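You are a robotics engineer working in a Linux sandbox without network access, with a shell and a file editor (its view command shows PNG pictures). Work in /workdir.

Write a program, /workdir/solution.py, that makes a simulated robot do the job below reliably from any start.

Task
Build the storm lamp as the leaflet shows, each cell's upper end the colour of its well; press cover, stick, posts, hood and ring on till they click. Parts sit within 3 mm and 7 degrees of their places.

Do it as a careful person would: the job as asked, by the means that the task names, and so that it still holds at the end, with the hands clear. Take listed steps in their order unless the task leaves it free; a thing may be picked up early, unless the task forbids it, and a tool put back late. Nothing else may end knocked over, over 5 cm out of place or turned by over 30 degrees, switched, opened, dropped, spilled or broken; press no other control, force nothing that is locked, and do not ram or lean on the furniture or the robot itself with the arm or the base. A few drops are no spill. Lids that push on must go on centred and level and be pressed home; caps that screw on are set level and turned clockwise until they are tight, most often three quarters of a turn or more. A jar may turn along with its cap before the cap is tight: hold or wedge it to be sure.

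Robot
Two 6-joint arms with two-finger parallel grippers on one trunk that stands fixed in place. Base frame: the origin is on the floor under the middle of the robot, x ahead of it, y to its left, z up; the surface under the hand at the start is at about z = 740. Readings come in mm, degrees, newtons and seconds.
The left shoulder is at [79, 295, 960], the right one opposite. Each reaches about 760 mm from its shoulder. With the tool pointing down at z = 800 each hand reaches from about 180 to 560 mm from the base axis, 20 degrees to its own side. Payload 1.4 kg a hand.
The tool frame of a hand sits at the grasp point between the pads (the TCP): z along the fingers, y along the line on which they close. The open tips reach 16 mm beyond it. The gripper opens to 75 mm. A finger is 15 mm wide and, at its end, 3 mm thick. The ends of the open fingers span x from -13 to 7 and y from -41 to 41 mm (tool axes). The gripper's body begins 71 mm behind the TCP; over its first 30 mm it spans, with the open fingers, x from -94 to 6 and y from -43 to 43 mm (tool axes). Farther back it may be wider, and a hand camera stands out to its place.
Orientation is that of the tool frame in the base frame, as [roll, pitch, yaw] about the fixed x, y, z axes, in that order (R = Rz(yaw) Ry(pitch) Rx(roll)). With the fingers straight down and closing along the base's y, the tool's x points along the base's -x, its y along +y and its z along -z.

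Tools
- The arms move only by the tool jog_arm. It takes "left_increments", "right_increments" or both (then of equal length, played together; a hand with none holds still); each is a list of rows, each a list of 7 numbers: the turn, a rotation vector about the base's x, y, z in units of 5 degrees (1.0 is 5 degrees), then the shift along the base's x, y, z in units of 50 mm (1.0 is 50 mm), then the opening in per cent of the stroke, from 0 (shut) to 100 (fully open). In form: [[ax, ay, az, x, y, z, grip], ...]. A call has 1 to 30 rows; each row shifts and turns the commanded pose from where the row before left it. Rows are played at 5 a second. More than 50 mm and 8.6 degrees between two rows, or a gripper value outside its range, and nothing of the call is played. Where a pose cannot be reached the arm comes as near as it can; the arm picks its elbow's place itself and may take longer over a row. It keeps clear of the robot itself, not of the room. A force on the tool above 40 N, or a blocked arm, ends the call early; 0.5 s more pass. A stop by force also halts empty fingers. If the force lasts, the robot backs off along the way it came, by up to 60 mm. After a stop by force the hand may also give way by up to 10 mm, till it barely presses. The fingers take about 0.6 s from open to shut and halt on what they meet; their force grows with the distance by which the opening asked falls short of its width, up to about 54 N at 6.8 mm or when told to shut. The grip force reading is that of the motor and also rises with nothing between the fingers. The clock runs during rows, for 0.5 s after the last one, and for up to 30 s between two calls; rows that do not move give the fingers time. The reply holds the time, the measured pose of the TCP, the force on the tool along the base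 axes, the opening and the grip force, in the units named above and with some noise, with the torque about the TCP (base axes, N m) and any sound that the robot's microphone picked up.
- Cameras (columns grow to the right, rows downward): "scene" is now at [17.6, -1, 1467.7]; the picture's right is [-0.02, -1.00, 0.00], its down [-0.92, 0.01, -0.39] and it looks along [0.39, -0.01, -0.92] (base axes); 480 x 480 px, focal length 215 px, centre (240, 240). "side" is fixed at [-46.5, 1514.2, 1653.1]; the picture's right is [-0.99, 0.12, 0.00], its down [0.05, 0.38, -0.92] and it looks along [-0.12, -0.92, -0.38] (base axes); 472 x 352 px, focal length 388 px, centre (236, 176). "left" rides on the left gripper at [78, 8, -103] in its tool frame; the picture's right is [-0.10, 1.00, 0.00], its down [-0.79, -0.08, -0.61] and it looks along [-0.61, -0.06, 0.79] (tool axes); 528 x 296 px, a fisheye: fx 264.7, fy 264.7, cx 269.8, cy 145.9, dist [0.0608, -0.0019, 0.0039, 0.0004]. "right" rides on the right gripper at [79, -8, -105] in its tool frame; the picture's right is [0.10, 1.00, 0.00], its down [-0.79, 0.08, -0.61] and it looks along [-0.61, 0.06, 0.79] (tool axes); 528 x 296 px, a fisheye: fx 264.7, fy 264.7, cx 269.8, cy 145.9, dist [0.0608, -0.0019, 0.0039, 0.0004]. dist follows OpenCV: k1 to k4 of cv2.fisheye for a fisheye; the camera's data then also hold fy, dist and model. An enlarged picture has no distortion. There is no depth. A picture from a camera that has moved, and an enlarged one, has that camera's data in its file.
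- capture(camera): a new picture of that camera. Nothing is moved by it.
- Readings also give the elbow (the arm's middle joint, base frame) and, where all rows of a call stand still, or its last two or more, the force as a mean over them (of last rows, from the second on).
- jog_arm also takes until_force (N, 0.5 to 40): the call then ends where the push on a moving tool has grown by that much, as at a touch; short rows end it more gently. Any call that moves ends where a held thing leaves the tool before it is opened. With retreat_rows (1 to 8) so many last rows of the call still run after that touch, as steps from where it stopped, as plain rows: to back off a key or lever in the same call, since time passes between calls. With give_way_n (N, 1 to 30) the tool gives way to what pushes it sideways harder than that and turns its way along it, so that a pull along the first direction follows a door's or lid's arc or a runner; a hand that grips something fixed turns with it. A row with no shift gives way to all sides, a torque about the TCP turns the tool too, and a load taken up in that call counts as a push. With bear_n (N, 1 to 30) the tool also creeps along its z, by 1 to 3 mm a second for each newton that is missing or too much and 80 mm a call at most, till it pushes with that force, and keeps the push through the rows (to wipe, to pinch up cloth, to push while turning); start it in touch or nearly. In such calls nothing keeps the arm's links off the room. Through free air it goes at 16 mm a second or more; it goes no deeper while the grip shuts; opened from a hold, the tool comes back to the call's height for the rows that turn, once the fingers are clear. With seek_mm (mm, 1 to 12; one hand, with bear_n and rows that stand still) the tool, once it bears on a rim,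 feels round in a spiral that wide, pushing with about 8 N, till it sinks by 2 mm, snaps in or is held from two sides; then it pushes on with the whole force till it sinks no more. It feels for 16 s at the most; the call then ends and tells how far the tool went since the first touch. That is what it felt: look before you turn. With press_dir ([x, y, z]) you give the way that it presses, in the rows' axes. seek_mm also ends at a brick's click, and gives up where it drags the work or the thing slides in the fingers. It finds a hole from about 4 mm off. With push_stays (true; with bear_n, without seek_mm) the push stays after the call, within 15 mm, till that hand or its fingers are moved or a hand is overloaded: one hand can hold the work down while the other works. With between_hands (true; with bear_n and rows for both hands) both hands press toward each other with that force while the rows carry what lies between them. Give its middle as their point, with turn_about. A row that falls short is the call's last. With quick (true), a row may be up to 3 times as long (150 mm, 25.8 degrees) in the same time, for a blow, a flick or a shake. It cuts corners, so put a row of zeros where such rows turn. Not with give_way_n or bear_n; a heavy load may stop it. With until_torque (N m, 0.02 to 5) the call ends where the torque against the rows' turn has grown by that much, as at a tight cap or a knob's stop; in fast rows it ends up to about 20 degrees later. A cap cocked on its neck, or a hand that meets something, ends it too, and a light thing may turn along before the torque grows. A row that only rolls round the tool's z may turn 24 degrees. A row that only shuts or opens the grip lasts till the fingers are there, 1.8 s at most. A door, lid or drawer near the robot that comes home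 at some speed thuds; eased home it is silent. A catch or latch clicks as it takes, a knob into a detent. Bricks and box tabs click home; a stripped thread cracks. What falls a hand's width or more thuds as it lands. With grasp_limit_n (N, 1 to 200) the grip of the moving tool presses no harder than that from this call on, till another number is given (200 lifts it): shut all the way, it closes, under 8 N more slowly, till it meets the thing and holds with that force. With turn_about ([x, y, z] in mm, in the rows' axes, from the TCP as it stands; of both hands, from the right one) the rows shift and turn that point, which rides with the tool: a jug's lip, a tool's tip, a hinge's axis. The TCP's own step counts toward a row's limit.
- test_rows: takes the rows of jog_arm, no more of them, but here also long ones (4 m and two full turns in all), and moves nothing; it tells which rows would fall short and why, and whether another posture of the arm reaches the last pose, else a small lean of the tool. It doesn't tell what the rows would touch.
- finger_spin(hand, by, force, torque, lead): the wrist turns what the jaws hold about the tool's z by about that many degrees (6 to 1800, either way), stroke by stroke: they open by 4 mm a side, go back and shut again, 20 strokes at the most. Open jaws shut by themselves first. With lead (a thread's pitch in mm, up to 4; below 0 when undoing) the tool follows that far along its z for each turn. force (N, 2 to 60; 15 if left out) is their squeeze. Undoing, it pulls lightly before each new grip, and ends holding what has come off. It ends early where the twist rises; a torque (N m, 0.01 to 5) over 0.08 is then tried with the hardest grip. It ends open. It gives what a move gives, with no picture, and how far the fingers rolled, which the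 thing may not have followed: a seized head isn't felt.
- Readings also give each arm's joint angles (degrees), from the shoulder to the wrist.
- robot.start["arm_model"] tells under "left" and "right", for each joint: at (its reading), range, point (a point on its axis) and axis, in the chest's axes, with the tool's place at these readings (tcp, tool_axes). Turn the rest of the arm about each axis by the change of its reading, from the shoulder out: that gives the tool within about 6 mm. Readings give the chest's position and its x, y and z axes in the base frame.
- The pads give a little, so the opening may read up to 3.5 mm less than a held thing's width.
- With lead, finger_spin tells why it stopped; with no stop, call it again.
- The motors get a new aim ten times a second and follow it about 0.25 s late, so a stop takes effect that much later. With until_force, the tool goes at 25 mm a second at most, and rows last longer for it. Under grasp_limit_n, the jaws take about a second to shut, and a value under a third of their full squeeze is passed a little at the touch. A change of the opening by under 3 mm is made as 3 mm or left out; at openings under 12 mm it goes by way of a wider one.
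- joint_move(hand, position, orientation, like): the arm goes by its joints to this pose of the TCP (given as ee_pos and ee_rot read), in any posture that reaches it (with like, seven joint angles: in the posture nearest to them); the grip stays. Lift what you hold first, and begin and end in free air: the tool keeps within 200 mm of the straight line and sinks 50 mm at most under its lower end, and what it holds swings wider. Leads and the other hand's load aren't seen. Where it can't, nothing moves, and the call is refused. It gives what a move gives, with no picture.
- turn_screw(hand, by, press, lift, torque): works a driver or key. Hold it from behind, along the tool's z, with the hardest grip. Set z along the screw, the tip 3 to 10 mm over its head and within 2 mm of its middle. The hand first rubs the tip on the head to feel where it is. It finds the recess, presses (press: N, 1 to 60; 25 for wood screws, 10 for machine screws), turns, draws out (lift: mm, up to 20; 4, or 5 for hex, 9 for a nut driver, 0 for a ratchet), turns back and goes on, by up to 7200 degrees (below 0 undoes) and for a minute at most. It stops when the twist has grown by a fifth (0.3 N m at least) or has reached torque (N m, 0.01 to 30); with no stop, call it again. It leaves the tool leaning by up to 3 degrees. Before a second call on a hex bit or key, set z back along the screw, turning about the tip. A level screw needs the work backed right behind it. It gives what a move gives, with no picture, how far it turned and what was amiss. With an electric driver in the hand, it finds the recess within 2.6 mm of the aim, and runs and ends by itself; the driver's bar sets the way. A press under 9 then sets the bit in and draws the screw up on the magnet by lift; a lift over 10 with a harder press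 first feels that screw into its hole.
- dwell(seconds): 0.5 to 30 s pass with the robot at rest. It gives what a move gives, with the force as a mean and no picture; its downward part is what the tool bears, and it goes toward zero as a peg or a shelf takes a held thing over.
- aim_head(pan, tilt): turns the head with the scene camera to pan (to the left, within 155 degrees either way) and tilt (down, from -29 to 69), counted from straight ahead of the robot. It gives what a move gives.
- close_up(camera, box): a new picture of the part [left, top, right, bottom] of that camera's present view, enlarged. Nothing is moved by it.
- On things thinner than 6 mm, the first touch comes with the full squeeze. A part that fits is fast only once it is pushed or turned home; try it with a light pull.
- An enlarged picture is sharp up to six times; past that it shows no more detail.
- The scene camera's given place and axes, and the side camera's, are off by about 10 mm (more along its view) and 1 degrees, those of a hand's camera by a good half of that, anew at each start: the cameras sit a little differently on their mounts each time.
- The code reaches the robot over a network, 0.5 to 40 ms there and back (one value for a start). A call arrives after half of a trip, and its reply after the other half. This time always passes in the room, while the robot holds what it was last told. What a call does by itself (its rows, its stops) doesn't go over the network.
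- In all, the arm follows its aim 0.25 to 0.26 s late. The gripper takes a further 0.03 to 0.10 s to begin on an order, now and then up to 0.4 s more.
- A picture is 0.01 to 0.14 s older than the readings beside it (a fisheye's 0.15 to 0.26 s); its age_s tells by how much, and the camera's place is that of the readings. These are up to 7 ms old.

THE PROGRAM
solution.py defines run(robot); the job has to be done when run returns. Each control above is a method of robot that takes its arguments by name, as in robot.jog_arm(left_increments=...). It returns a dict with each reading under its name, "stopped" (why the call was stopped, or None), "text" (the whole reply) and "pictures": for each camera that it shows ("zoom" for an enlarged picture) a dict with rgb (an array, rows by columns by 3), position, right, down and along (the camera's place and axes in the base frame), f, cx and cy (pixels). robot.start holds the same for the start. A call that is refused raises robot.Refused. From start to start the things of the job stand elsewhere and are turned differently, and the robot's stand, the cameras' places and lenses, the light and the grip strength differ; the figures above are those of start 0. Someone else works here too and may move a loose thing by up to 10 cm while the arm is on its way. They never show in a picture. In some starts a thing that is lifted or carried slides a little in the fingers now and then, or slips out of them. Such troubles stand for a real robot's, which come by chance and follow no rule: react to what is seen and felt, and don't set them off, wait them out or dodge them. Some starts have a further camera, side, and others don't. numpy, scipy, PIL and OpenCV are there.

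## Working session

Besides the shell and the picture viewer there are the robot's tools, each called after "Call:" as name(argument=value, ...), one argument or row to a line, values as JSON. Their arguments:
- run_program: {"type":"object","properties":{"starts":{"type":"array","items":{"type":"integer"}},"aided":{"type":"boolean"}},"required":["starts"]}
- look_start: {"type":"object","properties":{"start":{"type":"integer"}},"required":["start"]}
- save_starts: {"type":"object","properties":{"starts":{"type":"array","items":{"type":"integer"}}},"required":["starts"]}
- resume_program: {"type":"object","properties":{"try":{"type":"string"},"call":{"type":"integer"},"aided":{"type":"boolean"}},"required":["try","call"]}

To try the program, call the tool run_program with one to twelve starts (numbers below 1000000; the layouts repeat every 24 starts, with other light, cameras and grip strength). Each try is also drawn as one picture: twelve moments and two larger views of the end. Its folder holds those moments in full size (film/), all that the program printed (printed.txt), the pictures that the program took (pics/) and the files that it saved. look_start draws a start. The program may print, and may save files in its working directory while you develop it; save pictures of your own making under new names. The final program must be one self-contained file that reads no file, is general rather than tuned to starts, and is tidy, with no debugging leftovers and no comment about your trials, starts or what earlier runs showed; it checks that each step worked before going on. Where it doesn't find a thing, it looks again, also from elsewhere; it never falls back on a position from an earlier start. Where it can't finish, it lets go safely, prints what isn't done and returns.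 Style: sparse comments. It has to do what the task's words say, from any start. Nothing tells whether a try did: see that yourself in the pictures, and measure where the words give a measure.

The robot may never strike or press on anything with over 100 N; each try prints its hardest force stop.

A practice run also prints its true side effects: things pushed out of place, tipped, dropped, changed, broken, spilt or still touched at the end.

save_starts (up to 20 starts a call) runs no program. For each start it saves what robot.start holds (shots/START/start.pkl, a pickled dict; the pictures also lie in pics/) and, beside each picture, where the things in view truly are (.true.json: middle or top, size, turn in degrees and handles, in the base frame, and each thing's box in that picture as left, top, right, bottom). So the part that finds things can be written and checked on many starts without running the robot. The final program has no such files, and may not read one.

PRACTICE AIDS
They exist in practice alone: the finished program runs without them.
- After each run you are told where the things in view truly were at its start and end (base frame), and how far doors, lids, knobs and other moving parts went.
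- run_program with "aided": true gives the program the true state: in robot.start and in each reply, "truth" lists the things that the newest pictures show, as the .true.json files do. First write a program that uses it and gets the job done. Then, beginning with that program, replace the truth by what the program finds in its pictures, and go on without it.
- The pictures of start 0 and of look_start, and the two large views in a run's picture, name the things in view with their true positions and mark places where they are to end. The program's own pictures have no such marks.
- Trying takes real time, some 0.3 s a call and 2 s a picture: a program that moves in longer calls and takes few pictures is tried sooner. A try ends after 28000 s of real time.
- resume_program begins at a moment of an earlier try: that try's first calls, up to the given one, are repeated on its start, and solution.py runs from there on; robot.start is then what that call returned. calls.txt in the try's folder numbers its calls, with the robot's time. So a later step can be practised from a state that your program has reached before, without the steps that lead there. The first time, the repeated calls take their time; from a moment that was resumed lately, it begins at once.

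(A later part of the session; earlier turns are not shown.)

```bash
cd /workdir; ls; wc -l src/*.py dev1.py devlib.py lib.py
```

```text
__pycache__
cal.pkl
cal1.py
cal2.py
dev0.py
dev1.py
devlib.py
f1.py
f2.py
f3.py
fit0.py
g1.py
g2.py
g3.py
g4.py
g5.py
g6.py
id1.py
id2.py
kin.py
lay.py
lib.py
mont.py
pics
plot.py
runs
shots
solution.py
src
start0
t1.py
   95 src/a_math.py
  125 src/b_shape.py
  112 src/c_parts.py
  207 src/d_vision.py
   78 src/e_world.py
  236 src/f_arm.py
  175 src/g_room.py
  100 src/h_eyes.py
  174 src/j_job.py
   25 dev1.py
   32 devlib.py
   50 lib.py
 1409 total
```

```bash
cd /workdir; cat src/a_math.py src/b_shape.py src/c_parts.py
```

```text
import functools
import itertools

import cv2
import numpy as np
from scipy.spatial import ConvexHull
from scipy.spatial.transform import Rotation

TABLE = 740.0
UP = np.array([0.0, 0.0, 1.0])


class Trouble(Exception):
    """A step did not work."""


class Dropped(Trouble):
    """A part has left the fingers."""


# ---------------------------------------------------------------- poses

def turn(vector):
    return cv2.Rodrigues(np.radians(np.asarray(vector, float)))[0]


def turn_of(R):
    return np.degrees(Rotation.from_matrix(R[:3, :3]).as_rotvec())


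def pose(R=None, p=None):
    T = np.eye(4)
    if R is not None:
        T[:3, :3] = R
    if p is not None:
        T[:3, 3] = p
    return T


def at(x=0, y=0, z=0, yaw=0):
    return pose(turn([0, 0, yaw]), [x, y, z])


def inv(T):
    return pose(T[:3, :3].T, -T[:3, :3].T @ T[:3, 3])


def apply(T, points):
    return np.asarray(points, float) @ T[:3, :3].T + T[:3, 3]


def nudge(T, d):
    return T @ pose(turn(d[3:]), d[:3])


def gap(A, B):
    """The nudge that takes pose A to pose B."""
    D = inv(A) @ B
    return np.r_[D[:3, 3], turn_of(D)]


def norm(v):
    return float(np.linalg.norm(v))


def unit(v):
    return v / (np.linalg.norm(v, axis=-1, keepdims=True) + 1e-12)


def wrap(angle, period=360):
    return (angle + period / 2) % period - period / 2


def yaw_of(T):
    return np.degrees(np.arctan2(T[1, 0], T[0, 0]))


def tilt_of(T):
    return np.degrees(np.arccos(np.clip(T[2, 2], -1, 1)))


def swing(a, b):
    """The shortest rotation that takes direction a to direction b."""
    a, b = unit(np.asarray(a, float)), unit(np.asarray(b, float))
    axis = np.cross(a, b)
    return turn(unit(axis) * np.degrees(np.arctan2(norm(axis), a @ b)))


def hand_axes(yaw, lean=0):
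    """Fingers down, camera looking along yaw, the tips leaning that way by lean."""
    return turn([0, 0, yaw]) @ turn([0, -lean, 0]) @ np.diag([-1.0, 1.0, -1.0])


def step(x):
    return 0.5 + 0.5 * np.tanh(x)


# ---------------------------------------------------------------- shapes

STUFF = {"-": 0, "Y": 1, "K": 2, "R": 3, "B": 4, "W": 5}


class Shape:
    """Turned solids (x, y, outline), convex blocks (colour, corners) and a hoop.

    An outline runs r, z, colour, r, z, ...: Yellow, blacK, Red, Blue, White or
    any (-), with a dot after the colour where the next corner shows no edge.
    A clear shape hides nothing; a plain one shows only its silhouette.
    """

    def __init__(self, turned=(), blocks=(), hoop=None, clear=False, plain=False):
        self.hoop, self.clear, self.plain = hoop, clear, plain
        cones, stuff, self.rims, self.lines, self.blocks = [], [], [], [], []
        for x, y, outline in turned:
            r, z, colours = outline[0::3], outline[1::3], outline[2::3]
            first, last = len(cones), len(cones) + len(colours) - 1
            for i, colour in enumerate(colours):
                cones.append((x, y, r[i], z[i], r[i + 1], z[i + 1]))
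                stuff.append(STUFF[colour[0]])
            for i in range(len(r)):
                if r[i] > 0 and not (i and colours[i - 1].endswith(".")):
                    self.rims.append((x, y, r[i], z[i], max(first, first + i - 1), min(last, first + i)))
        self.cones = np.array(cones, float).reshape(-1, 6)
        reach = [(x + s * r, y + s * r, z) for x, y, *ends in cones
                 for r, z in (ends[:2], ends[2:]) for s in (-1, 1)]
        for colour, corners in blocks:
            corners = np.array(corners, float)
            planes = np.unique(ConvexHull(corners).equations.round(4), axis=0)
            touch = np.abs(corners @ planes[:, :3].T + planes[:, 3]) < 0.03
            for i, j in itertools.combinations(range(len(corners)), 2):
                faces = np.flatnonzero(touch[i] & touch[j]) + len(stuff)
                if len(faces) > 1:
                    self.lines.append((corners[i], corners[j], faces[0], faces[1]))
            self.blocks.append((planes, len(stuff)))
            stuff += [STUFF[colour]] * len(planes)
            reach += list(corners)
        if hoop:
            height, radius, _ = hoop
            a = np.arange(96) * np.pi / 48
            self.beads = np.c_[radius * np.cos(a), 0 * a, height + radius * np.sin(a)]
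            stuff.append(STUFF["K"])
            reach += list(self.beads)
        self.stuff = np.array(stuff + [0])
        low, high = np.min(reach, axis=0), np.max(reach, axis=0)
        self.middle, self.size = (low + high) / 2, norm(high - low) / 2
        self.radius = max(high[:2] - low[:2]) / 2

    def outline(self, eye, spacing):
        """Points on all edges and contours: place, tangent, the faces on both sides."""
        rows = []

        def add(points, tangents, a, b):
            rows.append(np.column_stack([points, np.broadcast_to(tangents, points.shape),
                                         np.full(len(points), a), np.full(len(points), b)]))

        def line(A, B, a, b):
            n = max(1, round(norm(B - A) / spacing))
            add(A + (np.arange(n)[:, None] + 0.5) / n * (B - A), unit(B - A), a, b)

        for x, y, r, z, a, b in self.rims:
            n = max(8, int(2 * np.pi * r / spacing))
            t = (np.arange(n) + 0.5) * 2 * np.pi / n
            add(np.c_[x + r * np.cos(t), y + r * np.sin(t), np.full(n, z)],
                np.c_[-np.sin(t), np.cos(t), 0 * t], a, b)
        for face, (x, y, r0, z0, r1, z1) in enumerate(self.cones):
            if z1 - z0 < 2.5:
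                continue
            k = (r0 + (r1 - r0) / (z1 - z0) * (eye[2] - z0)) / (np.hypot(eye[0] - x, eye[1] - y) + 1e-6)
            if abs(k) < 1:
                for t in np.arctan2(eye[1] - y, eye[0] - x) + np.array([1, -1]) * np.arccos(k):
                    c, s = np.cos(t), np.sin(t)
                    line(np.array([x + r0 * c, y + r0 * s, z0]), np.array([x + r1 * c, y + r1 * s, z1]), face, face)
        for A, B, a, b in self.lines:
            line(A, B, a, b)
        if self.hoop:
            height, radius, wire = self.hoop
            beads = self.beads[::max(1, round(spacing * 48 / np.pi / radius))]
            along = unit(np.cross(beads - height * UP, [0, 1, 0]))
            for s in (-wire, wire):
                add(beads + s * unit(np.cross(along, beads - eye)), along, len(self.stuff) - 2, len(self.stuff) - 2)
        rows = np.vstack(rows)
        return rows[:, :3], rows[:, 3:6], rows[:, 6:].astype(int)

    def cast(self, eye, rays):
        """Depth and face of the first hit of each ray."""
        depth, face = np.full(len(rays), np.inf), np.full(len(rays), -1)
        near = np.linalg.norm(np.cross(rays, self.middle - eye), axis=1) < self.size + 4
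        rays = rays[near]
        hits = np.full((len(rays), len(self.stuff)), np.inf)
        dx, dy, dz = rays[:, :1], rays[:, 1:2], rays[:, 2:]
        x, y, r0, z0, r1, z1 = self.cones.T
        x, y, z = eye[0] - x, eye[1] - y, eye[2] - z0
        flat = z1 == z0
        height = np.where(flat, 1, z1 - z0)
        slope = (r1 - r0) / height
        with np.errstate(all="ignore"):
            t = -z / dz
            r = np.hypot(x + t * dx, y + t * dy)
            first = np.where(flat & (t > 0) & (r >= np.minimum(r0, r1)) & (r <= np.maximum(r0, r1)), t, np.inf)
            r = r0 + slope * z
            a, b = dx * dx + dy * dy - (slope * dz) ** 2, x * dx + y * dy - r * slope * dz
            root = np.sqrt(b * b - a * (x * x + y * y - r * r))
            for t in ((root - b) / a, (-root - b) / a):
                s = (z + t * dz) / height
                first = np.where(~flat & (t > 0) & (s >= 0) & (s <= 1) & (t < first), t, first)
            hits[:, :len(self.cones)] = first
            for planes, start in self.blocks:
                rate = rays @ planes[:, :3].T + 1e-12
                t = -(planes[:, :3] @ eye + planes[:, 3]) / rate
                enter = np.where(rate < 0, t, -np.inf)
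                t_in = enter.max(1)
                ok = np.flatnonzero((t_in < np.where(rate > 0, t, np.inf).min(1)) & (t_in > 0))
                hits[ok, start + enter.argmax(1)[ok]] = t_in[ok]
            if self.hoop:
                b = rays @ (self.beads - eye).T
                inside = b * b - ((self.beads - eye) ** 2).sum(1) + self.hoop[2] ** 2
                hits[:, -2] = np.where(inside > 0, b - np.sqrt(inside), np.inf).min(1)
        depth[near] = hits.min(1)
        face[near] = np.where(np.isfinite(depth[near]), hits.argmin(1), -1)
        return depth, face


# ---------------------------------------------------------------- the parts (mm, z from the foot)

POST_X, WELL_XY = 39.5, 18.5
WELLS = [(WELL_XY, WELL_XY), (-WELL_XY, WELL_XY), (-WELL_XY, -WELL_XY), (WELL_XY, -WELL_XY)]
HOLES = [(-100, -40, 14), (-35, -40, 14), (-100, 40, 14), (-35, 40, 14), (35, -40, 5.5), (35, 40, 5.5), (100, 40, 8.5),
         (100, -40, 5.5)]


def box(xs, ys, zs):
    return list(itertools.product(xs, ys, zs))


def base_shape(colours):
    body = (0, 0, "Y", 46, 0, "Y", 46, 25.3, "Y", 42.7, 25.3, "Y", 42.7, 31.7, "Y", 41.3, 33.4, "Y", 0, 33.4)
    rims = [(x, y, (16, 33.45, colour, 14.2, 33.45, "-", 0, 33.45)) for (x, y), colour in zip(WELLS, colours)]
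    key = box((-7.5, 7.5), (-43, -47.5), (12, 30)) + box((-4, 4), (-43, -47.5), (34,))
    return Shape([(0, 0, body)] + rims, [("K", key)])


def cell_shape(top):
    foot, low, high, dot = ("K", 9, 39, 3.6) if top == "R" else ("R", 11, 41, 6.1)
    return Shape([(0, 0, (0, 0, foot, 12, 0, foot, 13, 1, foot, 13, low, "B", 13, high, top,
                          13, 49, top, 12, 50, top, dot, 50, "W", 0, 50))])


def cover_shape():
    body = (0, 0, "Y", 46, 0, "Y", 46, 39, "Y", 45, 40, "Y", 32.6, 40, "Y", 32.6, 47, "Y", 30.8, 47, "Y", 29.6, 46,
            "Y", 29.6, 40, "Y", 12, 40, "K", 12, 60, "K", 6.7, 60, "K", 5.1, 58.5, "K.", 5.1, 45)
    socket = (6.5, 40, "K", 6.5, 50, "K", 4.6, 50, "K", 3.4, 48.8, "K.", 3.4, 40)
    arrow = [(x, y, z) for x, y in ((0, -44), (6, -34), (-6, -34)) for z in (39, 40.1)]
    return Shape([(0, 0, body), (POST_X, 0, socket), (-POST_X, 0, socket)], [("K", arrow)])


def stick_shape():
    bands = [v for i in range(4) for v in ("-", 8, 30 + 9 * i, "Y", 8, 34.2 + 9 * i)]
    return Shape([(0, 0, (0, 0, "-", 5, 0, "-", 5, 12, "-", 8, 12, *bands, "-", 8, 68, "W", 6, 70, "W", 0, 70))])


def hood_shape():
    body = (0, 0, "Y", 48, 0, "Y", 48, 5, "Y", 47, 6, "Y", 31, 6, "Y", 19, 16.2, "Y", 19, 32, "Y",
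            6.6, 32, "Y", 5.1, 30.5, "-.", 5.1, 20)
    eye = (7.45, 6.05, "K", 3.4, 6.05, "-", 0, 6.05)
    return Shape([(0, 0, body), (POST_X, 0, eye), (-POST_X, 0, eye)])


def board_shape():
    holes = [(x, y, (r, 18.05, "-", 0, 18.05)) for x, y, r in HOLES]
    return Shape(holes, [("-", box((-130, 130), (-70, 70), (0, 18)))])


@functools.lru_cache
def hand_shape(width, whole):
    """The fingers in the tool's frame; whole, also the rest of the gripper."""
    cuts = ((14, 7, -4.7, 3), (-5, 4.5, -24.4, 7.3), (-42, 6, -55.4, 20.5), (-58, 6, -90, 25))[:4 if whole else 3]
    half = width / 2 - 0.4
    blocks = [("K", [corner for z, near, far, thick in pair
                     for corner in box((near, far), (s * (half + (16 - z) / 20), s * (half + thick)), (z,))])
              for s in (1, -1) for pair in zip(cuts, cuts[1:])]
    if whole:
        return Shape([(-44, 0, (0, -200, "K", 30, -200, "K", 30, -101))],
                     blocks + [("K", box((-94, 6), (-45, 45), (-101, -66)))])
    shape = Shape([], blocks, plain=True)
    shape.lines = [line for line in shape.lines if line[0][2] != line[1][2] or line[0][2] > 0]
    return shape


SHAPES = {
    "board": board_shape(),
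    "base": base_shape("KRKR"),
    "cover": cover_shape(),
    "hood": hood_shape(),
    "stick": stick_shape(),
    "red cell": cell_shape("R"),
    "black cell": cell_shape("K"),
    "reflector": Shape([(0, 0, (0, 0, "-", 24.5, 0, "-", 24.5, 2.5, "-", 15.3, 14.6, "-", 15.3, 26, "W",
                                11.8, 26, "-.", 11.8, 0))]),
    "globe": Shape([(0, 0, (26, 0, "-", 28.5, 0, "-", 28.5, 89, "W", 26, 89, "-.", 26, 0))], clear=True),
    "post": Shape([(0, 0, (0, 0, "-", 3.3, 0, "-", 3.3, 9, "-", 5, 9, "-", 5, 90, "-", 3.3, 90, "-",
                           3.3, 97, "-", 2.3, 98, "W", 0, 98))]),
    "ring": Shape([(0, 0, (0, 0, "K", 4, 0, "K", 5, 1, "K", 5, 12, "K", 10, 12, "K", 10, 24, "K", 0, 24))],
                  hoop=(42, 20, 3)),
}

# Rough bulk for keeping clear: x, y, half length, half width, radius, from z, to z.
BULK = {
    "board": [(0, 0, 130, 70, 0, 0, 18)],
    "base": [(0, 0, 0, 0, 46, 0, 33.4)],
    "cover": [(0, 0, 0, 0, 46, 0, 40), (0, 0, 0, 0, 12, 40, 60), (0, 0, 0, 0, 32.6, 40, 42),
              (POST_X, 0, 0, 0, 6.5, 40, 50), (-POST_X, 0, 0, 0, 6.5, 40, 50)],
    "hood": [(0, 0, 0, 0, 48, 0, 6), (0, 0, 0, 0, 19, 6, 32)],
    "stick": [(0, 0, 0, 0, 8, 0, 70)],
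    "red cell": [(0, 0, 0, 0, 13, 0, 50)],
    "black cell": [(0, 0, 0, 0, 13, 0, 50)],
    "reflector": [(0, 0, 0, 0, 24.5, 0, 8), (0, 0, 0, 0, 15.3, 8, 26)],
    "globe": [(0, 0, 0, 0, 28.5, 0, 89)],
    "post": [(0, 0, 0, 0, 5, 0, 98)],
    "ring": [(0, 0, 0, 0, 10, 0, 24), (0, 0, 20, 0, 3, 24, 65)],
}

# Width at the grip, height of the fingertips on the part, squeeze (N).
GRIPS = {"base": (30, 25, 200), "cover": (24, 44, 200), "hood": (38, 18, 200), "stick": (16, 50, 200),
         "red cell": (26, 35, 200), "black cell": (26, 35, 200), "reflector": (30.6, 16, 20), "globe": (57, 72, 20),
         "post": (10, 80, 200), "ring": (6, 44, 200)}

# Height of the seat over the base's foot, then heights over the seat: where the part
# enters, and from where it comes straight down.
SEATS = {"red cell": (5, 28.4, 45), "black cell": (5, 28.4, 45), "cover": (25.3, 8.5, 48), "stick": (73.3, 12, 30),
         "reflector": (65.3, 20, 95), "globe": (65.3, 7, 95), "post": (66.3, 9, 30), "hood": (156.3, 8, 26),
         "ring": (176.3, 12, 30)}
CLICKS = ("cover", "stick", "post", "hood", "ring")
```

```bash
cd /workdir; cat src/d_vision.py src/e_world.py
```

```text
# ---------------------------------------------------------------- pictures

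class Picture:
    """A picture with its lens. Poses here are in the camera's frame."""

    def __init__(self, data, balance=(1, 1, 1)):
        self.rgb, self.f, self.dist = data["rgb"], data["f"], data.get("dist")
        self.centre = np.array([data["cx"], data["cy"]]) - 0.5
        self.limit = np.array(self.rgb.shape[1::-1]) - 1
        axes = np.array([data["right"], data["down"], data["along"]]).T
        self.read = pose(Rotation.from_matrix(axes).as_matrix(), data["position"])
        smooth = cv2.GaussianBlur(self.rgb.astype(np.float32), (0, 0), 0.7) * np.float32(balance)
        self.tone = 16 * np.sqrt(smooth + 8)
        r, g, b = cv2.split(smooth)
        top = smooth.max(2)
        v = top + 15
        red = step(((r - g) / v - 0.2) / 0.1) * step((0.16 - (g - b) / v) / 0.08)
        yellow = step((r - 0.92 * g) / v / 0.07) * step(((g - b) / v - 0.17) / 0.15)
        black = step((0.17 - (top - smooth.min(2)) / v) / 0.12) * step((120 - top) / 70)
        blue = step(((b - r) / v - 0.12) / 0.12)
        white = step((smooth.min(2) - 150) / 70)
        self.kinds = np.dstack([0 * r, yellow, black, red, blue, white])
        self.green = step(((g - np.maximum(r, b)) / v - 0.06) / 0.04)
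        self.maps = {}

    def pixel(self, P):
        if self.dist is None:
            return self.centre + self.f * P[..., :2] / np.maximum(P[..., 2:], 1e-3)
        r = np.hypot(P[..., 0], P[..., 1]) + 1e-9
        t = np.arctan2(r, P[..., 2])
        return self.centre + (self.f * t * np.polyval([*self.dist[::-1], 1], t * t) / r)[..., None] * P[..., :2]

    def ray(self, u):
        d = (np.asarray(u, float) - self.centre) / self.f
        if self.dist is None:
            return unit(np.concatenate([d, np.ones_like(d[..., :1])], -1))
        r = np.linalg.norm(d, axis=-1, keepdims=True) + 1e-9
        t = r
        for _ in range(6):
            t = r / np.polyval([*self.dist[::-1], 1], t * t)
        return np.concatenate([d / r * np.sin(t), np.cos(t)], -1)

    def shows(self, u, margin=2):
        return ((u >= margin) & (u <= self.limit - margin)).all(-1)

    def edge_map(self, direction, one, other):
        """At half size: how well each place suits an edge from one colour to another."""
        if not self.maps:
            half = cv2.resize(self.tone, None, fx=0.5, fy=0.5, interpolation=cv2.INTER_AREA)
            self.maps["slopes"] = cv2.Sobel(half, -1, 1, 0) / 8, cv2.Sobel(half, -1, 0, 1) / 8
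            self.maps["kinds"] = self.kinds[::2, ::2]
        key = direction, one, other
        if key not in self.maps:
            c, s = np.float32(np.cos(direction * np.pi / 8)), np.float32(np.sin(direction * np.pi / 8))
            if direction % 8 not in self.maps:
                gx, gy = self.maps["slopes"]
                g = np.linalg.norm(gx * c + gy * s, axis=2) - np.linalg.norm(gy * c - gx * s, axis=2)
                g = np.maximum(g - 0.3, 0)
                self.maps[direction % 8] = g / (g + 4)
            shift = round(1.6 * s), round(1.6 * c)
            sides = [np.roll(self.maps["kinds"][..., k], (sign * shift[0], sign * shift[1]), (0, 1))
                     for sign in (1, -1) for k in (one, other)]
            self.maps[key] = cv2.GaussianBlur(self.maps[direction % 8] * suits(*sides, one == other, one == 0), (0, 0), 0.9)
        return self.maps[key]


def suits(a_before, b_before, a_after, b_after, same, unknown):
    """How well the colours on both sides agree with an edge from a to b."""
    crease = np.where(unknown, 0.6, 0.2 + 0.45 * np.minimum(a_before, a_after))
    border = 0.1 + 0.9 * step(3 * (a_before - b_before - a_after + b_after) - 0.1)
    return np.where(same, crease, border).astype(np.float32)


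class Edges:
    """The edges of a shape that a picture should show when the shape is at T."""

    def __init__(self, pic, shape, T, others=(), spacing=6):
        eye = inv(T)[:3, 3]
        mm = norm(shape.middle - eye) / pic.f
        P, along, faces = shape.outline(eye, spacing * mm)
        u = pic.pixel(apply(T, P))
        ok = pic.shows(u) & (apply(T, P)[:, 2] > 20)
        self.framed = ok.mean()
        P, along, faces, u = P[ok], along[ok], faces[ok], u[ok]
        side = unit(np.cross(P - eye, along)) * min(0.3, mm)
        rays = unit(np.vstack([P - side, P + side]) - eye)
        depth, face = shape.cast(eye, rays)
        stuff = shape.stuff[face]
        free = face[:len(P)] != face[len(P):]
        for other, S in others:
            if not other.clear:
                D = inv(S) @ T
                d, f = other.cast(apply(D, eye), rays @ D[:3, :3].T)
                front = d < depth - 0.2
                depth[front], face[front], stuff[front] = d[front], -2, other.stuff[f[front]]
        depth, face, stuff = depth.reshape(2, -1), face.reshape(2, -1), stuff.reshape(2, -1)
        own = (face == faces[:, 0]) | (face == faces[:, 1])
        ok = own.any(0) & (face[0] != face[1]) & (own | (depth > np.linalg.norm(P - eye, axis=1) - 2)).all(0)
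        if shape.plain:
            ok &= np.isinf(depth).any(0) | (face == -2).any(0)
        self.bare = ok.sum() / max(1, free.sum())
        self.T, self.P, self.u, self.stuff, self.mm = T, P[ok], u[ok], stuff[:, ok], mm
        self.contour = (own[0].astype(int) - own[1])[ok]
        t = unit(pic.pixel(apply(T, self.P + 0.1 * along[ok])) - self.u)
        n = np.c_[-t[:, 1], t[:, 0]]
        self.n = n * np.sign(((pic.pixel(apply(T, self.P + side[ok])) - self.u) * n).sum(1))[:, None]
        self.pic = pic

    def rates(self):
        """Pixels across each edge for each of the six nudges."""
        moved = [self.pic.pixel(apply(nudge(self.T, 0.01 * e), self.P)) for e in np.eye(6)]
        return np.stack([((u - self.u) * self.n).sum(1) * 100 for u in moved], 1)

    def across(self, image, offsets, aside=0):
        q = self.u + aside * self.n[:, ::-1] * [1, -1]
        q = (q[:, None] + offsets[None, :, None] * self.n[:, None]).astype(np.float32)
        return cv2.remap(image, q[..., 0], q[..., 1], cv2.INTER_LINEAR, borderMode=cv2.BORDER_REPLICATE)

    def steps(self, reach, most):
        """The clearest steps of colour across each edge: offset in pixels and worth."""
        s = np.arange(-reach - 3, reach + 3.01, 0.5)
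        tone = sum(self.across(self.pic.tone, s, aside) for aside in (-1.5, 0, 1.5)) / 3
        g = np.linalg.norm(tone[:, 2:] - tone[:, :-2], axis=2)
        before, mid, after = g[:, 4:-6], g[:, 5:-5], g[:, 6:-4]
        offset = s[6:-6] + 0.25 * (before - after) / np.minimum(before + after - 2 * mid, -1e-6)
        kinds, rows = self.across(self.pic.kinds, s), np.arange(len(self.u))
        a, b = kinds[rows, :, self.stuff[0]], kinds[rows, :, self.stuff[1]]
        worth = suits(a[:, 1:-11], b[:, 1:-11], a[:, 11:-1], b[:, 11:-1],
                      (self.stuff[0] == self.stuff[1])[:, None], (self.stuff[0] == 0)[:, None])
        sharp = np.maximum(mid - np.minimum(g[:, :-10], g[:, 10:]) - 0.8, 0)
        worth = worth * ((mid > before) & (mid >= after)) * sharp / (sharp + 4)
        best = np.argsort(-worth, axis=1)[:, :most]
        worth = np.take_along_axis(worth, best, 1)
        return np.where(worth > 0, np.take_along_axis(offset, best, 1), 99), worth

    def slide(self, reach):
        """The score of the edges at each shift, in steps of two pixels."""
        n = int(reach / 2) + 1
        total = np.zeros((2 * n + 1, 2 * n + 1), np.float32)
        bins = np.round(np.arctan2(self.n[:, 1], self.n[:, 0]) * 8 / np.pi).astype(int) % 16
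        for (x, y), direction, one, other in zip(np.round((self.u - 0.5) / 2).astype(int), bins, *self.stuff):
            x0, y0 = max(0, x - n), max(0, y - n)
            part = self.pic.edge_map(direction, one, other)[y0:y + n + 1, x0:x + n + 1]
            total[y0 - y + n:, x0 - x + n:][:part.shape[0], :part.shape[1]] += part
        return total / max(len(self.u), 12)


class Sight:
    """A fitted pose, how well it agrees with the picture, and its information matrix."""

    def __init__(self, T, score=0.0, info=None, count=0):
        self.T, self.score, self.count = T, score, count
        self.info = np.zeros((6, 6)) if info is None else info


def settle(edges, prior, spread, starts):
    """Robust linear fit of the edges from many starts; prior is (nudge, information)."""
    J = edges.rates()
    centre, stiff = prior
    offset, worth = edges.steps(int(np.clip(3 * spread + 2, 3, 30)), 6 if spread > 2 else 3)
    tries = np.random.default_rng(0).multivariate_normal(np.zeros(6), np.linalg.inv(stiff), starts)
    tries *= np.minimum(1, 1.5 * spread / (np.sqrt(((tries @ J.T) ** 2).mean(1)) + 1e-9))[:, None]
    tries[0] = 0
    JJ = (J[:, :, None] * J[:, None, :]).reshape(len(J), 36)
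    for width in np.geomspace(max(0.9, spread / 2), 0.8, 9):
        pull = worth * np.exp(-0.5 * ((offset - (tries @ J.T)[..., None]) / width) ** 2)
        pick = pull.argmax(2)
        aim, pull = offset[np.arange(len(J)), pick], pull.max(2)
        weight = pull / width ** 2 / 4
        tries = np.linalg.solve((weight @ JJ).reshape(-1, 6, 6) + stiff,
                                ((weight * aim) @ J + stiff @ centre)[..., None])[..., 0]
    merit = pull.sum(1) / 4 - 0.5 * (((tries - centre) @ stiff) * (tries - centre)).sum(1)
    best = merit.argmax()
    # Blur and glare widen or narrow a contour, so its width says little about depth.
    G = np.c_[J, edges.contour]
    info = G.T @ (pull[best][:, None] * G) / 2 + np.diag([0] * 6 + [8])
    info = info[:6, :6] - np.outer(info[6, :6], info[6, :6]) / info[6, 6]
    return Sight(nudge(edges.T, tries[best]), pull[best].sum() / max(len(J), 12), info, len(J))


def refine(pic, shape, T, sigma, others=(), spread=4.0, start=None):
    """Fit a shape that is expected at T and lies within a few pixels of start."""
    stiff = sigma if np.ndim(sigma) == 2 else np.diag(1 / np.square(np.asarray(sigma, float)))
    sight = Sight(T if start is None else start)
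    for width, starts, spacing in ((spread, 40, 8), (min(spread, 2), 16, 6), (1, 1, 5)):
        edges = Edges(pic, shape, sight.T, others, spacing)
        if len(edges.u) < 8:
            return Sight(T)
        sight = settle(edges, (gap(sight.T, T), stiff), width, starts)
    return sight


def search(pic, shape, guesses, reach, others=(), keep=1):
    """Slide each guessed pose over the picture by up to reach mm; the best few (score, pose)."""
    found = []
    for T in guesses:
        edges = Edges(pic, shape, T, others, 8)
        scores = edges.slide(reach / edges.mm)
        n, middle = len(scores) // 2, apply(T, shape.middle)
        for _ in range(keep):
            y, x = np.unravel_index(scores.argmax(), scores.shape)
            ray = pic.ray(pic.pixel(middle) + 2 * np.array([x - n, y - n]))
            found.append((float(scores[y, x]), pose(T[:3, :3], T[:3, 3] + ray * norm(middle) - middle)))
            cv2.circle(scores, (int(x), int(y)), 4, -1, -1)
    return sorted(found, key=lambda f: -f[0])[:keep]


# ---------------------------------------------------------------- what is where

def adjoint(T):
    R = T[:3, :3]
    return np.block([[R, np.cross(np.eye(3), T[:3, 3]) @ R * np.pi / 180], [np.zeros((3, 3)), R]])


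def variance(sigma):
    return np.diag(np.square(np.asarray(sigma, float)))


class Body:
    """A frame whose pose in its parent (None: the room) is known only roughly."""

    def __init__(self, world, kind, parent, T, sigma):
        self.world, self.kind, self.parent, self.T = world, kind, parent, T
        self.shape, self.rates = SHAPES.get(kind), np.eye(6)
        self.cols = world.add(self, sigma)

    def correct(self, d):
        self.T = nudge(self.T, d)

    def place(self, frame=None):
        T = self.T if self.parent is None else self.parent.place() @ self.T
        return T if frame is None else inv(frame.place()) @ T

    def jacobian(self, frame=None):
        J = np.zeros((6, len(self.world.P))) if self.parent is None else adjoint(inv(self.T)) @ self.parent.jacobian()
        J[:, self.cols] += self.rates
        return J if frame is None else J - adjoint(frame.place(self)) @ frame.jacobian()

    def doubt(self, frame=None):
        J = self.jacobian(frame)
        return J @ self.world.P @ J.T

    def loosen(self, sigma, about=np.eye(4)):
        A = adjoint(about)
        self.world.P[self.cols, self.cols] += A @ variance(sigma) @ A.T

    def put(self, parent, T, sigma, about=np.eye(4)):
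        self.parent, self.T = parent, T
        self.world.P[self.cols] = self.world.P[:, self.cols] = 0
        self.loosen(sigma, about)

    def attach(self, parent):
        J, P = self.jacobian(parent), self.world.P
        self.T, self.parent = self.place(parent), parent
        P[self.cols] = J @ P
        P[:, self.cols] = P @ J.T

    def surprise(self, frame, T, info):
        d = gap(self.place(frame), T)
        return d @ np.linalg.solve(np.eye(6) + info @ self.doubt(frame), info @ d)

    def observe(self, frame, T, info):
        J, P = self.jacobian(frame), self.world.P
        gain = P @ J.T @ np.linalg.solve(np.eye(6) + info @ J @ P @ J.T, info)
        d = gain @ gap(self.place(frame), T)
        P -= gain @ J @ P
        P[:] = (P + P.T) / 2
        for body in self.world.bodies:
            body.correct(d[body.cols])


class World:
    """One Kalman filter over the parts' poses and the errors of arms and cameras."""

    def __init__(self):
        self.bodies, self.P = [], np.zeros((0, 0))

    def add(self, body, sigma):
        n = len(self.P)
        self.P = np.pad(self.P, (0, len(sigma)))
        self.P[n:, n:] = variance(sigma)
        self.bodies.append(body)
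        return slice(n, len(self.P))
```

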